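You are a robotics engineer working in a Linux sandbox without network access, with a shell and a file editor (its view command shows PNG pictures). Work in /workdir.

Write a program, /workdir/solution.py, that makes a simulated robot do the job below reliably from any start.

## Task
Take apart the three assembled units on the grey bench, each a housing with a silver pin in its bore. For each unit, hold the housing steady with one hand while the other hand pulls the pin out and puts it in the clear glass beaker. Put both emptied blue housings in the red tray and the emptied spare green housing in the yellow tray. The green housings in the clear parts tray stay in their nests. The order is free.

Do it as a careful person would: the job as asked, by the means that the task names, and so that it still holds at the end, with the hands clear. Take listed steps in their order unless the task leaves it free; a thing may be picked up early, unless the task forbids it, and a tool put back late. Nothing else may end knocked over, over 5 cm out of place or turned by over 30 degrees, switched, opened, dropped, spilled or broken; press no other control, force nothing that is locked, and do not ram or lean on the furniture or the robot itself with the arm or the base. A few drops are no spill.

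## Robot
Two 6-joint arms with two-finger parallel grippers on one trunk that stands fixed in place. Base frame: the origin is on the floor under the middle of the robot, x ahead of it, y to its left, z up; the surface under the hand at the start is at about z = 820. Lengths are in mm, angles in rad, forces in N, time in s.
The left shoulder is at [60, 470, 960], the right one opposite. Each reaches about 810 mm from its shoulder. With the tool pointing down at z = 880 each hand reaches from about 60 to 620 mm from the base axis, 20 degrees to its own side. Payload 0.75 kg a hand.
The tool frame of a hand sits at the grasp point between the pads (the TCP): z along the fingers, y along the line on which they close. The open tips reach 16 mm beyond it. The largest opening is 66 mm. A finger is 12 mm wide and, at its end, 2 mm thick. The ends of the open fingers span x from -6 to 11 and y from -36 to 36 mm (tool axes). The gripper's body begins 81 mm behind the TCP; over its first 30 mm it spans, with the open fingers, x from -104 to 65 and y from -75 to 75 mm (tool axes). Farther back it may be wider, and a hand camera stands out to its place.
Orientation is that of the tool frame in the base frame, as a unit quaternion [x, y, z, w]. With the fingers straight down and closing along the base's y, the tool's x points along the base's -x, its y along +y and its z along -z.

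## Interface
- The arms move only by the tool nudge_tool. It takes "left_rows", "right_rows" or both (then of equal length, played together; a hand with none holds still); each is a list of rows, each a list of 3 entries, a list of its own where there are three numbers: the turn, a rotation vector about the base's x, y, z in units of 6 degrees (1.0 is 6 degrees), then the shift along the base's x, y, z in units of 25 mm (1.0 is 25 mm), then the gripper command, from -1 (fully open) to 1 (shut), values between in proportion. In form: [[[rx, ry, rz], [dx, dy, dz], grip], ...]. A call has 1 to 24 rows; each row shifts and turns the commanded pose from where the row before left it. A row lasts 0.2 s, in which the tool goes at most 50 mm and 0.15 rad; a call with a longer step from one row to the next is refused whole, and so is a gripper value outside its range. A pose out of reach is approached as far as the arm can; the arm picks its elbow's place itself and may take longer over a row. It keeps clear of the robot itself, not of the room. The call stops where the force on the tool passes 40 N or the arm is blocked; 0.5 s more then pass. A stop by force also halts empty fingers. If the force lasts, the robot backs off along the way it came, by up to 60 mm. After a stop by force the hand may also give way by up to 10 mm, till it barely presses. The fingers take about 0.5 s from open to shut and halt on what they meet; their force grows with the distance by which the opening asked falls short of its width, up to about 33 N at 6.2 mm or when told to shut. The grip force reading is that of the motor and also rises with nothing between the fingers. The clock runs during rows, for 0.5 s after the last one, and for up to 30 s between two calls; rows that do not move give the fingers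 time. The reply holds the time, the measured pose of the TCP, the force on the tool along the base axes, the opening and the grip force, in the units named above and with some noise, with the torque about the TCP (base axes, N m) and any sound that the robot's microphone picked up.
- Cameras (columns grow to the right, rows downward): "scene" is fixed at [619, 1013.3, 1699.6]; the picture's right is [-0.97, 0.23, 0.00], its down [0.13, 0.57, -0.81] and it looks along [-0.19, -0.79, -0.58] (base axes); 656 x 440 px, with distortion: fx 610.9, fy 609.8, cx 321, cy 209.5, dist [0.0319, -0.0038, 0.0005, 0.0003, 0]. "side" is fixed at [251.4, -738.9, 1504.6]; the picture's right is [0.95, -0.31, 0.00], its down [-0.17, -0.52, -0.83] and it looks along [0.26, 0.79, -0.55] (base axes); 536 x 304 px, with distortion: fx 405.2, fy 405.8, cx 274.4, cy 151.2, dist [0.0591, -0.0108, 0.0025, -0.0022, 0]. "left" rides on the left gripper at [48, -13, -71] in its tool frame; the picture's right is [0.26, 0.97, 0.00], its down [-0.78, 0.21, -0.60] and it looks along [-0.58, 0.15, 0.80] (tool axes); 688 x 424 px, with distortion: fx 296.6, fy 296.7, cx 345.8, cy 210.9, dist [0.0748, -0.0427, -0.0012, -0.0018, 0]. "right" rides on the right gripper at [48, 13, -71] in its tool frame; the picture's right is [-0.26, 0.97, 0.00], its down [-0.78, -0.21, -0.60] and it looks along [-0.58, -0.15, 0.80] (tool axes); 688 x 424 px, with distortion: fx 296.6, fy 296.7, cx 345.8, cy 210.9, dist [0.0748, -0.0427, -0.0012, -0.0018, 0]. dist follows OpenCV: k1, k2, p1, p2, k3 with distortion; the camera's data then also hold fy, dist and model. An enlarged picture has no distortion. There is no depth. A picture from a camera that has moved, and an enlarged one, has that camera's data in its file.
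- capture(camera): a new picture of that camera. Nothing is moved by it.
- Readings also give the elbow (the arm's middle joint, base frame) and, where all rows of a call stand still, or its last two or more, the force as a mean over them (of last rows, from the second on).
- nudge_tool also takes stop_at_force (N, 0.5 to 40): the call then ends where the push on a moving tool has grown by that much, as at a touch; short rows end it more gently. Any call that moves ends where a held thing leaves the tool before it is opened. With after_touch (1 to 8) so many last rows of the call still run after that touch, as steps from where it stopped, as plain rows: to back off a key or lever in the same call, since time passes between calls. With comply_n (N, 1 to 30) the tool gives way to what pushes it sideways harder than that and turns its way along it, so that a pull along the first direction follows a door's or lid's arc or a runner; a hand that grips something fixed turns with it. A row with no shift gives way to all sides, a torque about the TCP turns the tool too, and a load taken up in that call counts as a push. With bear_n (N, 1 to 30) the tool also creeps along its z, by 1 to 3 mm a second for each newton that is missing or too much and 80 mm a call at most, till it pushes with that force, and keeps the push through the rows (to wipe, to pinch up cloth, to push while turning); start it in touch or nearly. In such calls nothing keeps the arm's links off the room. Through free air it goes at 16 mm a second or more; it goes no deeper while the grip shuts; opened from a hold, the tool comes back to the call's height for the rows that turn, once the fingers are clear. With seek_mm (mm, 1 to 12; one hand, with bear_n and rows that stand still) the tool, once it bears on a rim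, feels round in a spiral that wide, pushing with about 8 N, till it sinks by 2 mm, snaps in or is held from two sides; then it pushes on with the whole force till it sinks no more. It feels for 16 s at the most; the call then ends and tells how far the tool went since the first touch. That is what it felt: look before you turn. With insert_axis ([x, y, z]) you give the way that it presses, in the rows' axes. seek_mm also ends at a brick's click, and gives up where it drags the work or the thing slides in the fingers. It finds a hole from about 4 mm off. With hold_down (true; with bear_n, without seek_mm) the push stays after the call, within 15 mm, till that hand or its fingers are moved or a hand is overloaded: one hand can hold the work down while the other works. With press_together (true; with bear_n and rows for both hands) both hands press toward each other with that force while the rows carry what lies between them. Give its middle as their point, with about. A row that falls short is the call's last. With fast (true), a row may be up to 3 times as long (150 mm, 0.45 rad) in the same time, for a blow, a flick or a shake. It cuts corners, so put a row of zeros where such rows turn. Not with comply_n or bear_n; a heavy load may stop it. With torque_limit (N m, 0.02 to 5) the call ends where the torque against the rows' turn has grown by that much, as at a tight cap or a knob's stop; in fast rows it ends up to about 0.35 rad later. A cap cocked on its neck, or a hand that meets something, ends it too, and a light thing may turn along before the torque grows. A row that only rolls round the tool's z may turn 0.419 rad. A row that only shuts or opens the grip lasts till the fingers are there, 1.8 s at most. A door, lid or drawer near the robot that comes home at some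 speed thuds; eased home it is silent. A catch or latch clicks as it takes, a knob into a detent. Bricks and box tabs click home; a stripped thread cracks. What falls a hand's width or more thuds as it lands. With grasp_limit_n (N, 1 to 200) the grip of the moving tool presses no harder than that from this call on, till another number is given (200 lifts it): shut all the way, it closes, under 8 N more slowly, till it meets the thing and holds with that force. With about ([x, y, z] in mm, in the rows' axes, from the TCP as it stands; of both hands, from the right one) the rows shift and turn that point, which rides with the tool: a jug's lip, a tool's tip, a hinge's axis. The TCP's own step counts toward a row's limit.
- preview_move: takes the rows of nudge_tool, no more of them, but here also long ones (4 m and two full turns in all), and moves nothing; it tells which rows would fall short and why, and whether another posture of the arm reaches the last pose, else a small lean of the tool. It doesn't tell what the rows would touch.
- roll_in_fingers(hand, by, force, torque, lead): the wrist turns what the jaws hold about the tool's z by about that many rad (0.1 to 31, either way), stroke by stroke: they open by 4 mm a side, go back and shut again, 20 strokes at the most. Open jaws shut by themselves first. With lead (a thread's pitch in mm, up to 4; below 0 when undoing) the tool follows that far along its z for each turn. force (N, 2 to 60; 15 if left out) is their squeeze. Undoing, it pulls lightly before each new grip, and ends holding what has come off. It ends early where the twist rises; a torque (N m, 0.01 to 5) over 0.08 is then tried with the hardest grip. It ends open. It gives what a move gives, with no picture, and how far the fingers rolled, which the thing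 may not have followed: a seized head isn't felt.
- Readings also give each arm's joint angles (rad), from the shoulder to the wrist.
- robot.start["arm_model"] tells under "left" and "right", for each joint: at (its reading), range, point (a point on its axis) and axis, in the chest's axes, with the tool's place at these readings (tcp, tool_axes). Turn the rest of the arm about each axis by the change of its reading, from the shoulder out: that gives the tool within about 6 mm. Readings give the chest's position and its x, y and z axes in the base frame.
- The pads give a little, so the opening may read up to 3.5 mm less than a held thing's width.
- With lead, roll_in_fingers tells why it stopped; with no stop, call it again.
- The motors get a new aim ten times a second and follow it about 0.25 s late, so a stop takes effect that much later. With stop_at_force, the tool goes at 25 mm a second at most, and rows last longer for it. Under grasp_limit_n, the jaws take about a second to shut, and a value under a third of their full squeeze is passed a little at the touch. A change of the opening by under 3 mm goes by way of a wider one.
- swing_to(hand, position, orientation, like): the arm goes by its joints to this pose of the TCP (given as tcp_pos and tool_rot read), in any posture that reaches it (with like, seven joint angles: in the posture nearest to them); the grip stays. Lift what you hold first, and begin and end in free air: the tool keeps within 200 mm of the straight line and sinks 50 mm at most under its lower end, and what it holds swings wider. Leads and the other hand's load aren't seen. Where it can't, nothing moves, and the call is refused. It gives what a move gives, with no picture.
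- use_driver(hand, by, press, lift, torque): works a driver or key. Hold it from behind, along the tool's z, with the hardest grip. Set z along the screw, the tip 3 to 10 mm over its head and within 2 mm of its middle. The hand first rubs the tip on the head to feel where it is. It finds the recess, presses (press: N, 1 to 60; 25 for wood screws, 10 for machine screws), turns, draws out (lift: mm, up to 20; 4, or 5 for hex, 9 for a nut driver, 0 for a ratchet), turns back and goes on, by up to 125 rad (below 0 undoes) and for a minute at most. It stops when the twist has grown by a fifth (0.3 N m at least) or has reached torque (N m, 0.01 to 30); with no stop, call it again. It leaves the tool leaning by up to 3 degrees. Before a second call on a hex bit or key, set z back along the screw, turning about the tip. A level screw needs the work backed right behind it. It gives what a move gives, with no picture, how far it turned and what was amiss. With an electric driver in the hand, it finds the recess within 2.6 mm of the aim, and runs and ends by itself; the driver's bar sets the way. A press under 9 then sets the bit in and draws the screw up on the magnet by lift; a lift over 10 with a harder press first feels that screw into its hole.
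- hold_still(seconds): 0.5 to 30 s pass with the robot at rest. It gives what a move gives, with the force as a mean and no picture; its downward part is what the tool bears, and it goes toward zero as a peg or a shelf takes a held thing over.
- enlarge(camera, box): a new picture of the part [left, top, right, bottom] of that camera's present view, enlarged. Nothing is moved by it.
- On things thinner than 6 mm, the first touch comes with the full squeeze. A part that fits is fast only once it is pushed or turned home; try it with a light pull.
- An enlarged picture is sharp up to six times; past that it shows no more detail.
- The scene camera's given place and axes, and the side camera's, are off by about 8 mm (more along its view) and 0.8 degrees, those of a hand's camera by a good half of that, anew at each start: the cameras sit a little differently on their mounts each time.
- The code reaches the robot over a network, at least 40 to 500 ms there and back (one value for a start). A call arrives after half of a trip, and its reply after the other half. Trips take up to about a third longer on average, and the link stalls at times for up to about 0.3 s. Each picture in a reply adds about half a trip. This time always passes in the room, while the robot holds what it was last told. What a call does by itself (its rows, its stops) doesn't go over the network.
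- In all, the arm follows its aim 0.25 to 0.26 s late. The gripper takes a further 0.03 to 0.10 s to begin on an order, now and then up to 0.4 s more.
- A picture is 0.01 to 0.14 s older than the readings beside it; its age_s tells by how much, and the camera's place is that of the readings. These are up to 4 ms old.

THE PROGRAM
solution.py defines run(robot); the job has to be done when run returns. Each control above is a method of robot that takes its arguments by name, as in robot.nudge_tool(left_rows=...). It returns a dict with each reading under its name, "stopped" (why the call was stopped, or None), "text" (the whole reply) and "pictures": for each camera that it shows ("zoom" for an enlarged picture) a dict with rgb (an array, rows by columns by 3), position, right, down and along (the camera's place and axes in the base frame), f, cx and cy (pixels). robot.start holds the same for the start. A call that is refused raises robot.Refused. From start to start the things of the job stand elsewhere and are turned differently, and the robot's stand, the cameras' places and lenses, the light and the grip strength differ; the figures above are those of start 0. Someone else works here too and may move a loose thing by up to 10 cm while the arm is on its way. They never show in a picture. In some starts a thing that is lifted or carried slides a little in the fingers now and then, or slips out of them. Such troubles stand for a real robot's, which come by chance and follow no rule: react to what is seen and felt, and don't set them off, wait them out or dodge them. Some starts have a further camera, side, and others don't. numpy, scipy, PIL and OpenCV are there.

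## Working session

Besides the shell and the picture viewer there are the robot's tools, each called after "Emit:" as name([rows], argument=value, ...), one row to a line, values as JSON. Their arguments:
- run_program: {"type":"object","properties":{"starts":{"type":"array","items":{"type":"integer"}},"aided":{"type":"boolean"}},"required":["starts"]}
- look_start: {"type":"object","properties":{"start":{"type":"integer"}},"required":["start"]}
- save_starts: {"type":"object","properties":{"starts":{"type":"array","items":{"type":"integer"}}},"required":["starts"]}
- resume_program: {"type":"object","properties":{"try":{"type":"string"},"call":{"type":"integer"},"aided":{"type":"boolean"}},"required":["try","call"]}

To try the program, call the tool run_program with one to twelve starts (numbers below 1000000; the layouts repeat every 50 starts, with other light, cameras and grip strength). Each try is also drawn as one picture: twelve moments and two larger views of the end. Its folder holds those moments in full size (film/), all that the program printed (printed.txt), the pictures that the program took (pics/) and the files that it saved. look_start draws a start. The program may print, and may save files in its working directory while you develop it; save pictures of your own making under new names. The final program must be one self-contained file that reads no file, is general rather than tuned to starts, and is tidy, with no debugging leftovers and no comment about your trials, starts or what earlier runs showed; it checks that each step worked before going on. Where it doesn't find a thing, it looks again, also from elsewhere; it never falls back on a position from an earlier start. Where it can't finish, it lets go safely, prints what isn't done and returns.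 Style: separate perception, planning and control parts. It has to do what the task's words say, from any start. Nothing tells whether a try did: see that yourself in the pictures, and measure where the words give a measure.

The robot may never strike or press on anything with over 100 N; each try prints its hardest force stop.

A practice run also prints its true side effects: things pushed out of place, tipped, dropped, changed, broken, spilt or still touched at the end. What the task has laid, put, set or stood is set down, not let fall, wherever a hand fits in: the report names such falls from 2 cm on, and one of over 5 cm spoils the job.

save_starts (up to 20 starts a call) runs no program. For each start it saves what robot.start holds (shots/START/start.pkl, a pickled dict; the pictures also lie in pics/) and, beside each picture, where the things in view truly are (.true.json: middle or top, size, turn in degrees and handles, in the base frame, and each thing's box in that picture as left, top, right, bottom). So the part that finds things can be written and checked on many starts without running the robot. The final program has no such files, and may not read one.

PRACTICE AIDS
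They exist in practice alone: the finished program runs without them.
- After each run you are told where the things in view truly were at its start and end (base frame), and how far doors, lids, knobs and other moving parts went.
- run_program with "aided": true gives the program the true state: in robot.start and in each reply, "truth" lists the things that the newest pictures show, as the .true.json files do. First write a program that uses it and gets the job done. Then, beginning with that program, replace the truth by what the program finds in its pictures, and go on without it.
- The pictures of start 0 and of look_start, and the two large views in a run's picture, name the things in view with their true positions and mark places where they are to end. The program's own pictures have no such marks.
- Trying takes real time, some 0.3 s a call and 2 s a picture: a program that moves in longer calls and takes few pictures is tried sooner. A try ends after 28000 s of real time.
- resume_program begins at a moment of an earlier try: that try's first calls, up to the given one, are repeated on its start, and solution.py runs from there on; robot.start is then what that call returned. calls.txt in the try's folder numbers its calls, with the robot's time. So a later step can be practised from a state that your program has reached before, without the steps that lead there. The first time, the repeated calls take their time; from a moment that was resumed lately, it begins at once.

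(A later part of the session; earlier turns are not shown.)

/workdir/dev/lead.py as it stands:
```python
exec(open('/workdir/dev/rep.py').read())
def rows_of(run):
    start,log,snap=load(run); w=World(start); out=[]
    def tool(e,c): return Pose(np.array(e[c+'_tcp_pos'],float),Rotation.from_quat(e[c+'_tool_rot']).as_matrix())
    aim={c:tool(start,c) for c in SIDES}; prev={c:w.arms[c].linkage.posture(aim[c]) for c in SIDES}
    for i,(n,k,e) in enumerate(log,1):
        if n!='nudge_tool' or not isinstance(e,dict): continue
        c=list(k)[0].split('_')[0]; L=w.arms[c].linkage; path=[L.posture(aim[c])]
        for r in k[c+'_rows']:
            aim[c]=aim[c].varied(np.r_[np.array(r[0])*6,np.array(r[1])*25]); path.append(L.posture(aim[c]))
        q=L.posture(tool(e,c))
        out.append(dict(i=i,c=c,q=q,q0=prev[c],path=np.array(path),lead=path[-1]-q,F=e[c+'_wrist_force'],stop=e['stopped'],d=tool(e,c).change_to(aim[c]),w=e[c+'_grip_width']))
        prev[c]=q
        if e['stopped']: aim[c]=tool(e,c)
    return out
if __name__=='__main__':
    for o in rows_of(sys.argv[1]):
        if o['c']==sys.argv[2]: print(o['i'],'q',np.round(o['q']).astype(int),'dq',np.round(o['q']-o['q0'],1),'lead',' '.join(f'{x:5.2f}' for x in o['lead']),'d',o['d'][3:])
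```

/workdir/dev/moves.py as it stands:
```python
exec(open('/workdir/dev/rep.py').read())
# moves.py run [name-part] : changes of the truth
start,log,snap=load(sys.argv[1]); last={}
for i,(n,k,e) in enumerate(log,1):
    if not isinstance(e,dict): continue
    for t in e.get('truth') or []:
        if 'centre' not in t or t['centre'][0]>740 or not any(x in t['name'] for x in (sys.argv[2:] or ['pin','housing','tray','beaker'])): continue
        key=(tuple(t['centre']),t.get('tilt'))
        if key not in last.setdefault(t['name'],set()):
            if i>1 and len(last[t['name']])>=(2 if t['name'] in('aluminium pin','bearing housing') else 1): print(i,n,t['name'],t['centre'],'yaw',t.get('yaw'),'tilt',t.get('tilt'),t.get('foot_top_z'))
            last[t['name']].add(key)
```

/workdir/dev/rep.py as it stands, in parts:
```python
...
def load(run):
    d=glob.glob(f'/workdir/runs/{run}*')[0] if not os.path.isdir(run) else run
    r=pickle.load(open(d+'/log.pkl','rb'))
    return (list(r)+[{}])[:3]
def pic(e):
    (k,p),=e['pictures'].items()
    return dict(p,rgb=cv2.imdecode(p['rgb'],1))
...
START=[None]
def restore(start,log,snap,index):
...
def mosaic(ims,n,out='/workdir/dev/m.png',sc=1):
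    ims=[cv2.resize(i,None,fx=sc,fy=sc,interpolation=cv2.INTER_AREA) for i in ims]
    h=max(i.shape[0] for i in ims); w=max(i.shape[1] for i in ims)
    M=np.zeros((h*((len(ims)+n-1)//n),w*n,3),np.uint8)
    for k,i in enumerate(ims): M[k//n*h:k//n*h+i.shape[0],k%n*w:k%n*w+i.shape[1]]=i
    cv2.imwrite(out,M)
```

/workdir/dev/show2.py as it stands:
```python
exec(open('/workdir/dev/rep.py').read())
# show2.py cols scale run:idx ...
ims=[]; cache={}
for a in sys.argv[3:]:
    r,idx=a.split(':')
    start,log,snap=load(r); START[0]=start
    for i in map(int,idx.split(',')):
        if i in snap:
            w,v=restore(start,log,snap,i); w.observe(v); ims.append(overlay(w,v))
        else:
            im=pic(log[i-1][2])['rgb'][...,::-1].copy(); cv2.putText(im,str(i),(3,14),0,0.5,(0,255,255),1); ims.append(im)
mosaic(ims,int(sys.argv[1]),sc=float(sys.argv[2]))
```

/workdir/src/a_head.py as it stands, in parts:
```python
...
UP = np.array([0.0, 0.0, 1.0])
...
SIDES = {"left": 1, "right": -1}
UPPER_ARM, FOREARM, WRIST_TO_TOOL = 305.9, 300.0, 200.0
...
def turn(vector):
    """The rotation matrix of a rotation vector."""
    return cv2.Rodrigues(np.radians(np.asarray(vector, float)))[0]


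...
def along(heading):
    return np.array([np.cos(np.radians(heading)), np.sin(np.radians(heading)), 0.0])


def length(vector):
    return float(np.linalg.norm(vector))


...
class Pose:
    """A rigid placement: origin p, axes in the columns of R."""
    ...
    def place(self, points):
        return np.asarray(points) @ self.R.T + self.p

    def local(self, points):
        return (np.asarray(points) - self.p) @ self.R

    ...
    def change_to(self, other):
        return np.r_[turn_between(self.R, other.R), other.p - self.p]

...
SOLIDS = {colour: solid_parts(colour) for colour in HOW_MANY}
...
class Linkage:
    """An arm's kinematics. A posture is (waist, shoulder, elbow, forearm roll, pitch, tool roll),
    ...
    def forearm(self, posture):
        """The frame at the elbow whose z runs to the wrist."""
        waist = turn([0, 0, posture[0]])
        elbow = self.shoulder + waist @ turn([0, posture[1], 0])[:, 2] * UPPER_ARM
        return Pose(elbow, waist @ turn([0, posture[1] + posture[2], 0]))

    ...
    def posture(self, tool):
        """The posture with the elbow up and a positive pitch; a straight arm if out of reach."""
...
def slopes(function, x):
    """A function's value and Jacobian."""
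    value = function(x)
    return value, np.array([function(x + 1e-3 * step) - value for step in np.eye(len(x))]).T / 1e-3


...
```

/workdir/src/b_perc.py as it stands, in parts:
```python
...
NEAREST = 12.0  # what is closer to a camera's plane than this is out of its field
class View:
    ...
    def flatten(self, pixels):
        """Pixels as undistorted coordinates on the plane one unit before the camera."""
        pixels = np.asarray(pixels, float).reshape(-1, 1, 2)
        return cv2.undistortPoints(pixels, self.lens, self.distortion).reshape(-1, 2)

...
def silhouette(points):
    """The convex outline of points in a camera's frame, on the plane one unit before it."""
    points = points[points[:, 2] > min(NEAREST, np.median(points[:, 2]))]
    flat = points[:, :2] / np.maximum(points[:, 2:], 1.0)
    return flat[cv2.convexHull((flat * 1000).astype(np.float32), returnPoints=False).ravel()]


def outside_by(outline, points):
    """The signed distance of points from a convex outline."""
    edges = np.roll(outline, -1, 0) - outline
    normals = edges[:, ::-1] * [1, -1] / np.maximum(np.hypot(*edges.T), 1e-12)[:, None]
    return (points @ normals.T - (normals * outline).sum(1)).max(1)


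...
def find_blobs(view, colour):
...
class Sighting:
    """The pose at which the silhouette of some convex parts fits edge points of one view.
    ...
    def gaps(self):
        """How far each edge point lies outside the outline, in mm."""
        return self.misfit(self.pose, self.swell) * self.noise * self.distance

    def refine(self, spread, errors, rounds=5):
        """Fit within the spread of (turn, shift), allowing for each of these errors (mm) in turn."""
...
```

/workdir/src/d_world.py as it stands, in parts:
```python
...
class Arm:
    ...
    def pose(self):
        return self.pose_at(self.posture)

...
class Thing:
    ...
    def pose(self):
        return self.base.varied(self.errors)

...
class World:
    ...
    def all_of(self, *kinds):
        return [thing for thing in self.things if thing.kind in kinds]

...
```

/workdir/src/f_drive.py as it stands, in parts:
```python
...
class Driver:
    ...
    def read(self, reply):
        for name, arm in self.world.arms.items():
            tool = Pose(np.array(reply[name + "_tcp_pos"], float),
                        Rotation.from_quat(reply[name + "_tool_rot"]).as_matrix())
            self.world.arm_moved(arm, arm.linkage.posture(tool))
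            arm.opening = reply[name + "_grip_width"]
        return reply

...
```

```bash
cd /workdir; cat > dev/lead4.py <<'E'
import pickle,numpy as np,sys
exec(open('/workdir/dev/rep.py').read())
from scipy.optimize import least_squares
np.set_printoptions(precision=2,suppress=True,linewidth=200)
D=pickle.load(open('/workdir/dev/lead.pkl','rb'))
L=Linkage([0,0,0])
for run,c,rs,p0,r0 in D:
    for o in rs:
        q=o['q']; T=L.tool(q); f=L.forearm(q); wrist=f.place(FOREARM*UP)
        ax=[UP,f.R[:,1],f.R[:,1],f.R[:,2],(f.R@turn([0,0,q[3]]))[:,1],T.R[:,2]]; pts=[np.zeros(3),np.zeros(3),f.p,wrist,wrist,wrist]
        o['ax']=np.array(ax); o['pts']=np.array(pts); o['T']=T; o['el']=f.p; o['wr']=wrist
        o['Jt']=np.array([np.cross(a,T.p-p) for a,p in zip(ax,pts)]).T*np.pi/180
def lever(o,pt): return np.einsum('ij,ij->i',o['ax'],np.cross(pt-o['pts'],-UP))/1000
for run,c,rs,p0,r0 in D:
    for o in rs:
        o['l']=np.array([lever(o,o['el'])*[0,1,0,0,0,0],lever(o,o['wr'])*[0,1,1,0,0,0],lever(o,o['T'].place([-10,0,-100]))])
def model(p,o):
    tq=np.array([p[0],p[1],1])@o['l']
    soft=np.array([0,p[2],p[3],p[4],p[5],p[4]])
    return p[6:12]+np.array([0,p[12],p[13],0,0,0])*np.abs(tq), -soft*tq
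def sim(x,gain=0,lim=.5,fade=60,per=False):
    out=[]; p=x[:14]
    for k,(run,c,rs,_,r0) in enumerate(D):
        s=SIDES[c]; off=x[14:20]*[s,1,s,1,s,1]; bias=np.zeros(6)
        for o in rs:
            q=o['q0'].copy(); play,sag=model(p,o); sh=o['J']@off
            bias*=np.exp(-np.abs(o['q']-o['q0']).max()/fade)
            for a in o['path'][-5:]: q=np.clip(q,a+sh-sag-bias-play,a+sh-sag-bias+play)
            e=q-o['q']; bias=np.clip(bias+gain*e,-lim,lim)
            out.append(np.r_[e,o['Jt']@e,np.abs(o['q']-o['q0']).max()])
    return np.array(out)
x0=np.r_[1,1,1,1,1,1,.19,.7,.3,.2,.27,.25,.5,.5,1.05,-.45,0,-1.3,2.3,7]
r=least_squares(lambda x:(sim(x)[:,:6]*[2,2,1.5,.5,.7,.3]).ravel(),x0,loss='soft_l1',f_scale=.2,max_nfev=25)
x=r.x; print(x[:6],x[6:14],x[14:])
for g,fade in ((0,60),(.3,20),(.3,60),(.3,300),(.6,20),(.6,60),(1,20)):
    e=sim(x,g,.5,fade); m=np.linalg.norm(e[:,6:9],axis=1)
    print(g,fade,[np.percentile(m[k],[50,90,98]) for k in (e[:,9]<3,(e[:,9]>=3)&(e[:,9]<15),e[:,9]>=15)])
E
export OMP_NUM_THREADS=1; time timeout 500 python dev/lead4.py
```

```text
[0.58 0.13 1.99 1.22 5.39 2.73] [0.19 0.63 0.37 0.21 0.28 0.29 0.92 0.43] [ 1.09 -0.67 -0.06 -0.81  1.41  8.15]
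0 60 [array([1.61, 3.65, 6.08]), array([1.61, 3.02, 4.01]), array([1.91, 3.15, 4.22])]
0.3 20 [array([1.34, 2.99, 4.56]), array([1.4 , 2.78, 4.21]), array([1.87, 3.14, 4.11])]
0.3 60 [array([1.28, 2.99, 4.56]), array([1.4 , 2.68, 4.36]), array([1.83, 3.06, 3.98])]
0.3 300 [array([1.35, 3.  , 4.72]), array([1.38, 2.73, 4.47]), array([1.83, 3.05, 3.92])]
0.6 20 [array([1.43, 2.64, 4.53]), array([1.57, 2.83, 4.3 ]), array([1.9 , 3.16, 4.11])]
0.6 60 [array([1.42, 2.77, 4.55]), array([1.63, 2.92, 4.43]), array([1.87, 3.1 , 3.96])]
1 20 [array([1.44, 3.02, 4.56]), array([1.68, 3.22, 4.73]), array([1.92, 3.18, 4.02])]
real	0m25.482s
user	0m25.070s
sys	0m0.231s
```

```bash
cd /workdir; cat > dev/lead5.py <<'E'
exec(open('/workdir/dev/lead.py').read().split("if __name__")[0])
from scipy.optimize import least_squares
np.set_printoptions(precision=2,suppress=True,linewidth=200)
L=Linkage([0,0,0])
def levers(q):
    f=L.forearm(q); wrist=f.place(FOREARM*UP); T=L.tool(q); hand=T.place([0,0,-100])
    axes=np.array([UP,f.R[:,1],f.R[:,1],f.R[:,2],f.R@along(q[3]+90),T.R[:,2]])
    arms=np.array([hand,hand+0.6*f.p,hand-f.p,hand-wrist,hand-wrist,0*hand])
    return (axes*np.cross(UP,arms)).sum(1)/1000
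def jt(q): return slopes(lambda x:L.tool(x).p,q)[1]
D=[]
for run in sys.argv[1:]:
    R=rows_of(run)
    for c in SIDES:
        rs=[o for o in R if o['c']==c]; q0=rs[0]['q0']; rs=[o for o in rs if np.abs(o['d'][3:]).max()<40]
        T0=L.tool(q0)
        def tool_off(dq): T=L.tool(q0+dq); return np.r_[Rotation.from_matrix(T0.R.T@T.R).as_rotvec(degrees=True),T.p-T0.p]
        J0=slopes(tool_off,np.zeros(6))[1]
        for o in rs:
            A=L.tool(o['path'][-1]); o['J']=slopes(lambda e:L.posture(Pose(A.p+e[3:],A.R@turn(e[:3]))),np.zeros(6))[1]@J0
            o['l']=levers(o['q']); o['Jt']=jt(o['q'])
        D.append((rs,levers(q0)))
def sim(p,gain=0,lim=.5,fade=40):
    out=[]; soft=np.r_[0,p[:4],0]
    for rs,l0 in D:
        bias=np.zeros(6)
        for o in rs:
            q=o['q0'].copy(); play=p[4:10]+np.r_[0,p[10:12],0,0,0]*np.abs(o['l']); sag=-soft*o['l']; sh=o['J']@(-soft*l0)
            bias*=np.exp(-np.abs(o['q']-o['q0']).max()/fade)
            for a in o['path'][-5:]: q=np.clip(q,a+sh-sag-bias-play,a+sh-sag-bias+play)
            e=q-o['q']; bias=np.clip(bias+gain*e,-lim,lim)
            out.append(np.r_[e,o['Jt']@e,np.abs(o['q']-o['q0']).max()])
    return np.array(out)
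x0=np.r_[2,1.3,2.7,5,.19,.63,.37,.21,.28,.29,.9,.4]
x=least_squares(lambda x:(sim(x)[:,:6]*[2,2,1.5,.5,.7,.3]).ravel(),x0,loss='soft_l1',f_scale=.2,max_nfev=25).x
print(x[:4],x[4:10],x[10:])
for g in (0,.3,.5,.7):
    e=sim(x,g); m=np.linalg.norm(e[:,6:9],axis=1)
    print(g,[np.percentile(m[k],[50,90,98]) for k in (e[:,9]<3,(e[:,9]>=3)&(e[:,9]<15),e[:,9]>=15)],e[:,:6].mean(0))
E
export OMP_NUM_THREADS=1; time timeout 500 python dev/lead5.py 016_start0 016_start1 016_start2 016_start3
```

```text
[2.13 0.6  4.12 1.96] [0.2  0.9  0.31 0.21 0.29 0.27] [0.46 0.49]
0 [array([1.88, 4.43, 6.84]), array([2.99, 5.69, 7.78]), array([2.71, 4.65, 5.28])] [ 0.02 -0.14 -0.07 -0.04  0.    0.03]
0.3 [array([1.44, 3.18, 4.61]), array([2.11, 4.08, 6.22]), array([2.5 , 3.96, 5.16])] [ 0.01 -0.09 -0.05 -0.02  0.02  0.02]
0.5 [array([1.39, 2.73, 4.76]), array([2.02, 3.82, 5.92]), array([2.45, 3.85, 5.1 ])] [ 0.01 -0.07 -0.05 -0.02  0.02  0.01]
0.7 [array([1.39, 2.76, 4.98]), array([1.98, 3.82, 5.66]), array([2.39, 3.77, 5.05])] [ 0.01 -0.06 -0.05 -0.02  0.02  0.01]
real	0m8.781s
user	0m8.420s
sys	0m0.297s
```

```bash
cd /workdir; python - <<'E'
s=open('dev/lead5.py').read()
s=s.replace("""    arms=np.array([hand,hand+0.6*f.p,hand-f.p,hand-wrist,hand-wrist,0*hand])
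    return (axes*np.cross(UP,arms)).sum(1)/1000""","""    arms=np.array([[hand,hand,hand-f.p,hand-wrist,hand-wrist,0*hand],[0*hand,f.p]+[0*hand]*4,[0*hand,wrist,wrist-f.p]+[0*hand]*3])
    return (axes*np.cross(UP,arms)).sum(2)/1000""")
s=s.replace("q=o['q0'].copy(); play=p[4:10]+np.r_[0,p[10:12],0,0,0]*np.abs(o['l']); sag=-soft*o['l']; sh=o['J']@(-soft*l0)","l=np.r_[1,p[12:14]]@o['l']; q=o['q0'].copy(); play=p[4:10]+np.r_[0,p[10:12],0,0,0]*np.abs(l); sag=-soft*l; sh=o['J']@(-soft*(np.r_[1,p[12:14]]@l0)+np.r_[0,p[14:16],0,p[16],0])")
s=s.replace(".29,.9,.4]",".29,.9,.4,.6,.1,0,0,0]").replace("print(x[:4],x[4:10],x[10:])","print(x[:4],x[4:10],x[10:12],x[12:14],x[14:])")
open('dev/lead6.py','w').write(s)
E
export OMP_NUM_THREADS=1; time timeout 500 python dev/lead6.py 016_start0 016_start1 016_start2 016_start3
```

```text
[2.28 0.97 5.83 3.31] [0.19 0.59 0.31 0.21 0.28 0.28] [1.06 0.56] [0.35 0.1 ] [ 0.14  0.21 -0.14]
0 [array([1.48, 3.37, 5.2 ]), array([1.35, 2.7 , 3.91]), array([1.78, 2.84, 3.72])] [ 0.02  0.01 -0.   -0.04 -0.03  0.03]
0.3 [array([1.27, 3.  , 4.62]), array([1.31, 2.45, 4.17]), array([1.72, 2.89, 3.53])] [ 0.02  0.    0.01 -0.02 -0.01  0.01]
0.5 [array([1.38, 2.83, 4.58]), array([1.41, 2.52, 3.93]), array([1.75, 2.92, 3.53])] [ 0.01  0.    0.   -0.02 -0.    0.01]
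0.7 [array([1.4 , 2.71, 4.66]), array([1.51, 2.9 , 3.7 ]), array([1.74, 2.92, 3.51])] [ 0.01  0.    0.   -0.01  0.    0.01]
real	0m13.157s
user	0m12.762s
sys	0m0.188s
```

```bash
cd /workdir; export OMP_NUM_THREADS=1; cat > dev/t_cu.py <<'E'
exec(open('/workdir/dev/rep.py').read())
ims=[]
for r in sys.argv[1:]:
    start,log,snap=load(r); START[0]=start
    for i,(n,k,e) in enumerate(log,1):
        if n=='enlarge':
            im=pic(e)['rgb'][...,::-1].copy(); h,w=im.shape[:2]; print(r,i,im.shape,k); im=im[:,w//2-h//2:w//2+h//2].copy(); cv2.putText(im,r+' '+str(i),(3,14),0,0.5,(0,255,255),1); ims.append(im)
mosaic(ims,4,sc=0.9)
E
python dev/t_cu.py 016_start0 016_start1 016_start2 016_start3; cp dev/m.png dev/m1.png; for r in 0 1 2; do grep -A1 "opening .* 29.5" runs/016_start$r/trace.txt | grep see | cut -c1-30; done
```

```text
016_start0 113 (444, 656, 3) {'camera': 'scene', 'box': [167, 206, 292, 290]}
016_start1 138 (444, 656, 3) {'camera': 'scene', 'box': [207, 238, 334, 323]}
016_start2 168 (444, 656, 3) {'camera': 'scene', 'box': [331, 189, 453, 271]}
016_start3 215 (444, 656, 3) {'camera': 'scene', 'box': [189, 176, 353, 286]}
[48]   see left #48 red [ 628.
[47]   see left #47 red [ 608.
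[113]   see left #113 red? [ 6
[48]   see left #48 red [ 618.
[112]   see left #112 blue [ 6
```

View /workdir/dev/m1.png

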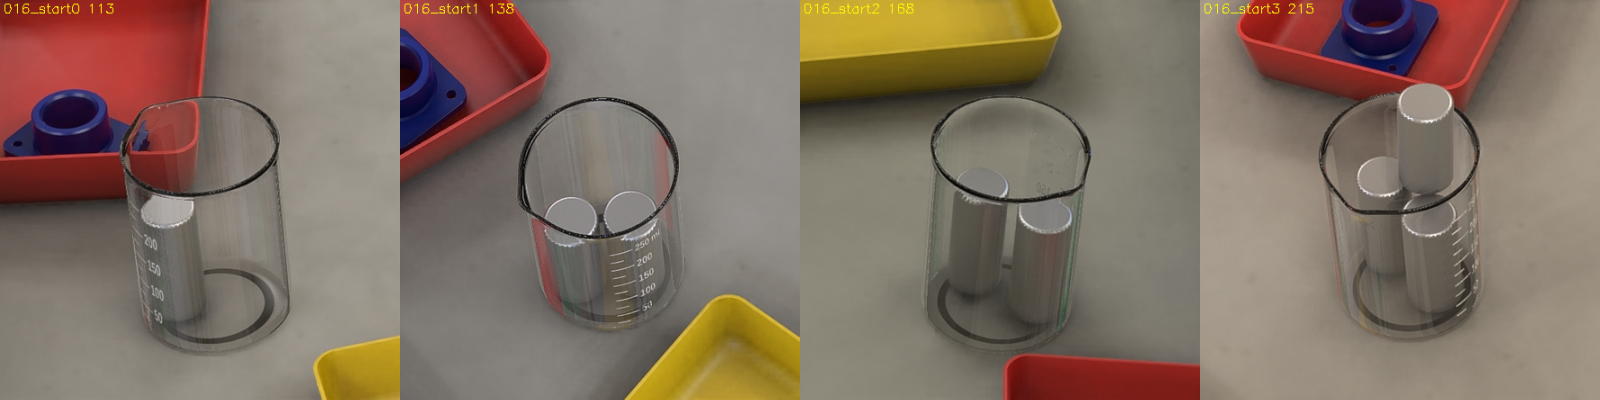

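```bash
cd /workdir; export OMP_NUM_THREADS=1; for r in 016_start0 016_start1 016_start2 016_start3; do echo $r; python dev/moves.py $r beaker | awk '{print $1,$5,$6,$7,$8,$9,$10,$11}' | tr '\n' ';' | cut -c1-600; echo; done
cat > dev/t_fol.py <<'E'
exec(open('/workdir/dev/rep.py').read())
for a in sys.argv[2:]:
    r,i=a.split(':'); start,log,snap=load(r); w,v=restore(start,log,snap,int(i))
    for thing in w.all_of(*sys.argv[1].split(',')):
        blobs=find_blobs(v,thing.kind)
        corners=v.pose.local(thing.pose.place(np.vstack(SOLIDS[thing.kind]))); corners=corners[corners[:,2]>NEAREST]
        if len(corners)<30: continue
        doubt=w.estimator.doubt(v,thing); error=2*length(doubt[3:])+1
        own=[b for b in blobs if outside_by(silhouette(corners),v.flatten(b.middle))[0]<error/corners[:,2].mean()]
        if not own: print(a,thing.kind,'no own',len(blobs)); continue
        edge=np.vstack([b.edge for b in own]); s=Sighting(v,SOLIDS[thing.kind],edge,thing.pose,thing.occluder); g=s.gaps(); s.refine(2*doubt+.3,(error,error/3,0))
        print(a,thing.kind,[b.area for b in own],len(edge),f'err {error:.1f} spill {s.spill:.2f} agr {s.agreement:.2f} cov {s.coverage:.2f}',thing.pose.change_to(s.pose),'gaps',np.percentile(g,[5,25,50,75,95,100]))
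E
python dev/t_fol.py red,yellow 016_start1:64 016_start1:129 016_start2:64 016_start3:200; python dev/show2.py 2 1 016_start1:64,129 016_start2:64 016_start3:200 >/dev/null
```

```text
016_start0
44 [571.0, 1.0, 867.0] yaw 122.0 tilt 0;45 [572.0, 1.0, 867.0] yaw 122.0 tilt 0;46 [579.0, -1.0, 867.0] yaw 123.0 tilt 0;

016_start1
45 [594.0, 34.0, 867.0] yaw 170.0 tilt 0;111 [591.0, 38.0, 867.0] yaw 167.0 tilt 0;

016_start2
43 [565.0, 32.0, 868.0] yaw 140.0 tilt 0;44 [567.0, 32.0, 867.0] yaw 139.0 tilt 0;45 [568.0, 32.0, 867.0] yaw 139.0 tilt 0;46 [573.0, 32.0, 867.0] yaw 136.0 tilt 0;110 [573.0, 33.0, 867.0] yaw 136.0 tilt 0;

016_start3
46 [491.0, 0.0, 867.0] yaw -92.0 tilt 0;112 [491.0, -1.0, 867.0] yaw -92.0 tilt 0;116 [495.0, -6.0, 868.0] yaw -91.0 tilt 1;117 [495.0, -5.0, 868.0] yaw -90.0 tilt 1;118 [466.0, 27.0, 871.0] yaw -101.0 tilt 8;119 [466.0, 27.0, 871.0] yaw -101.0 tilt 9;120 [472.0, 19.0, 867.0] yaw -100.0 tilt 0;170 [471.0, 19.0, 868.0] yaw -100.0 tilt 0;171 [471.0, 19.0, 867.0] yaw -100.0 tilt 0;173 [468.0, 22.0, 867.0] yaw -103.0 tilt 0;174 [469.0, 20.0, 867.0] yaw -107.0 tilt 0;

016_start1:64 red [57858] 991 err 6.6 spill 0.18 agr 0.42 cov 0.25 [ 0.3 -0.3 -0.3 -4.1 -1.  -1.2] gaps [-60.5 -31.9  -3.1  -0.3  14.6  19.1]
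016_start1:64 yellow [1872] 224 err 8.4 spill 0.30 agr 0.16 cov 0.19 [-0.2 -2.2  1.4  3.4  1.4  9.8] gaps [-34.7 -28.5 -19.1 -12.3  -4.4  -3.3]
016_start1:129 red [42029, 731, 148] 1738 err 6.1 spill 0.06 agr 0.26 cov 0.38 [ 0.9  0.3  0.5 -3.3  0.1 -1.8] gaps [-74.5 -55.3 -31.3  -1.9   4.9   9.9]
016_start1:129 yellow no own 0
016_start2:64 red [50543] 767 err 7.2 spill 0.17 agr 0.17 cov 0.19 [ -0.5   0.9   1.2   5.7  -4.3 -11.5] gaps [-63.4 -39.9 -20.9  -3.9   0.7   2.4]
016_start2:64 yellow no own 1
016_start3:200 red no own 0
016_start3:200 yellow [33655, 179, 1836, 7848] 1574 err 5.9 spill 0.05 agr 0.33 cov 0.50 [-0.5 -0.8 -0.1 -2.9  0.5 -0.5] gaps [-73.3 -54.  -30.3  -1.    0.9  10.9]
```

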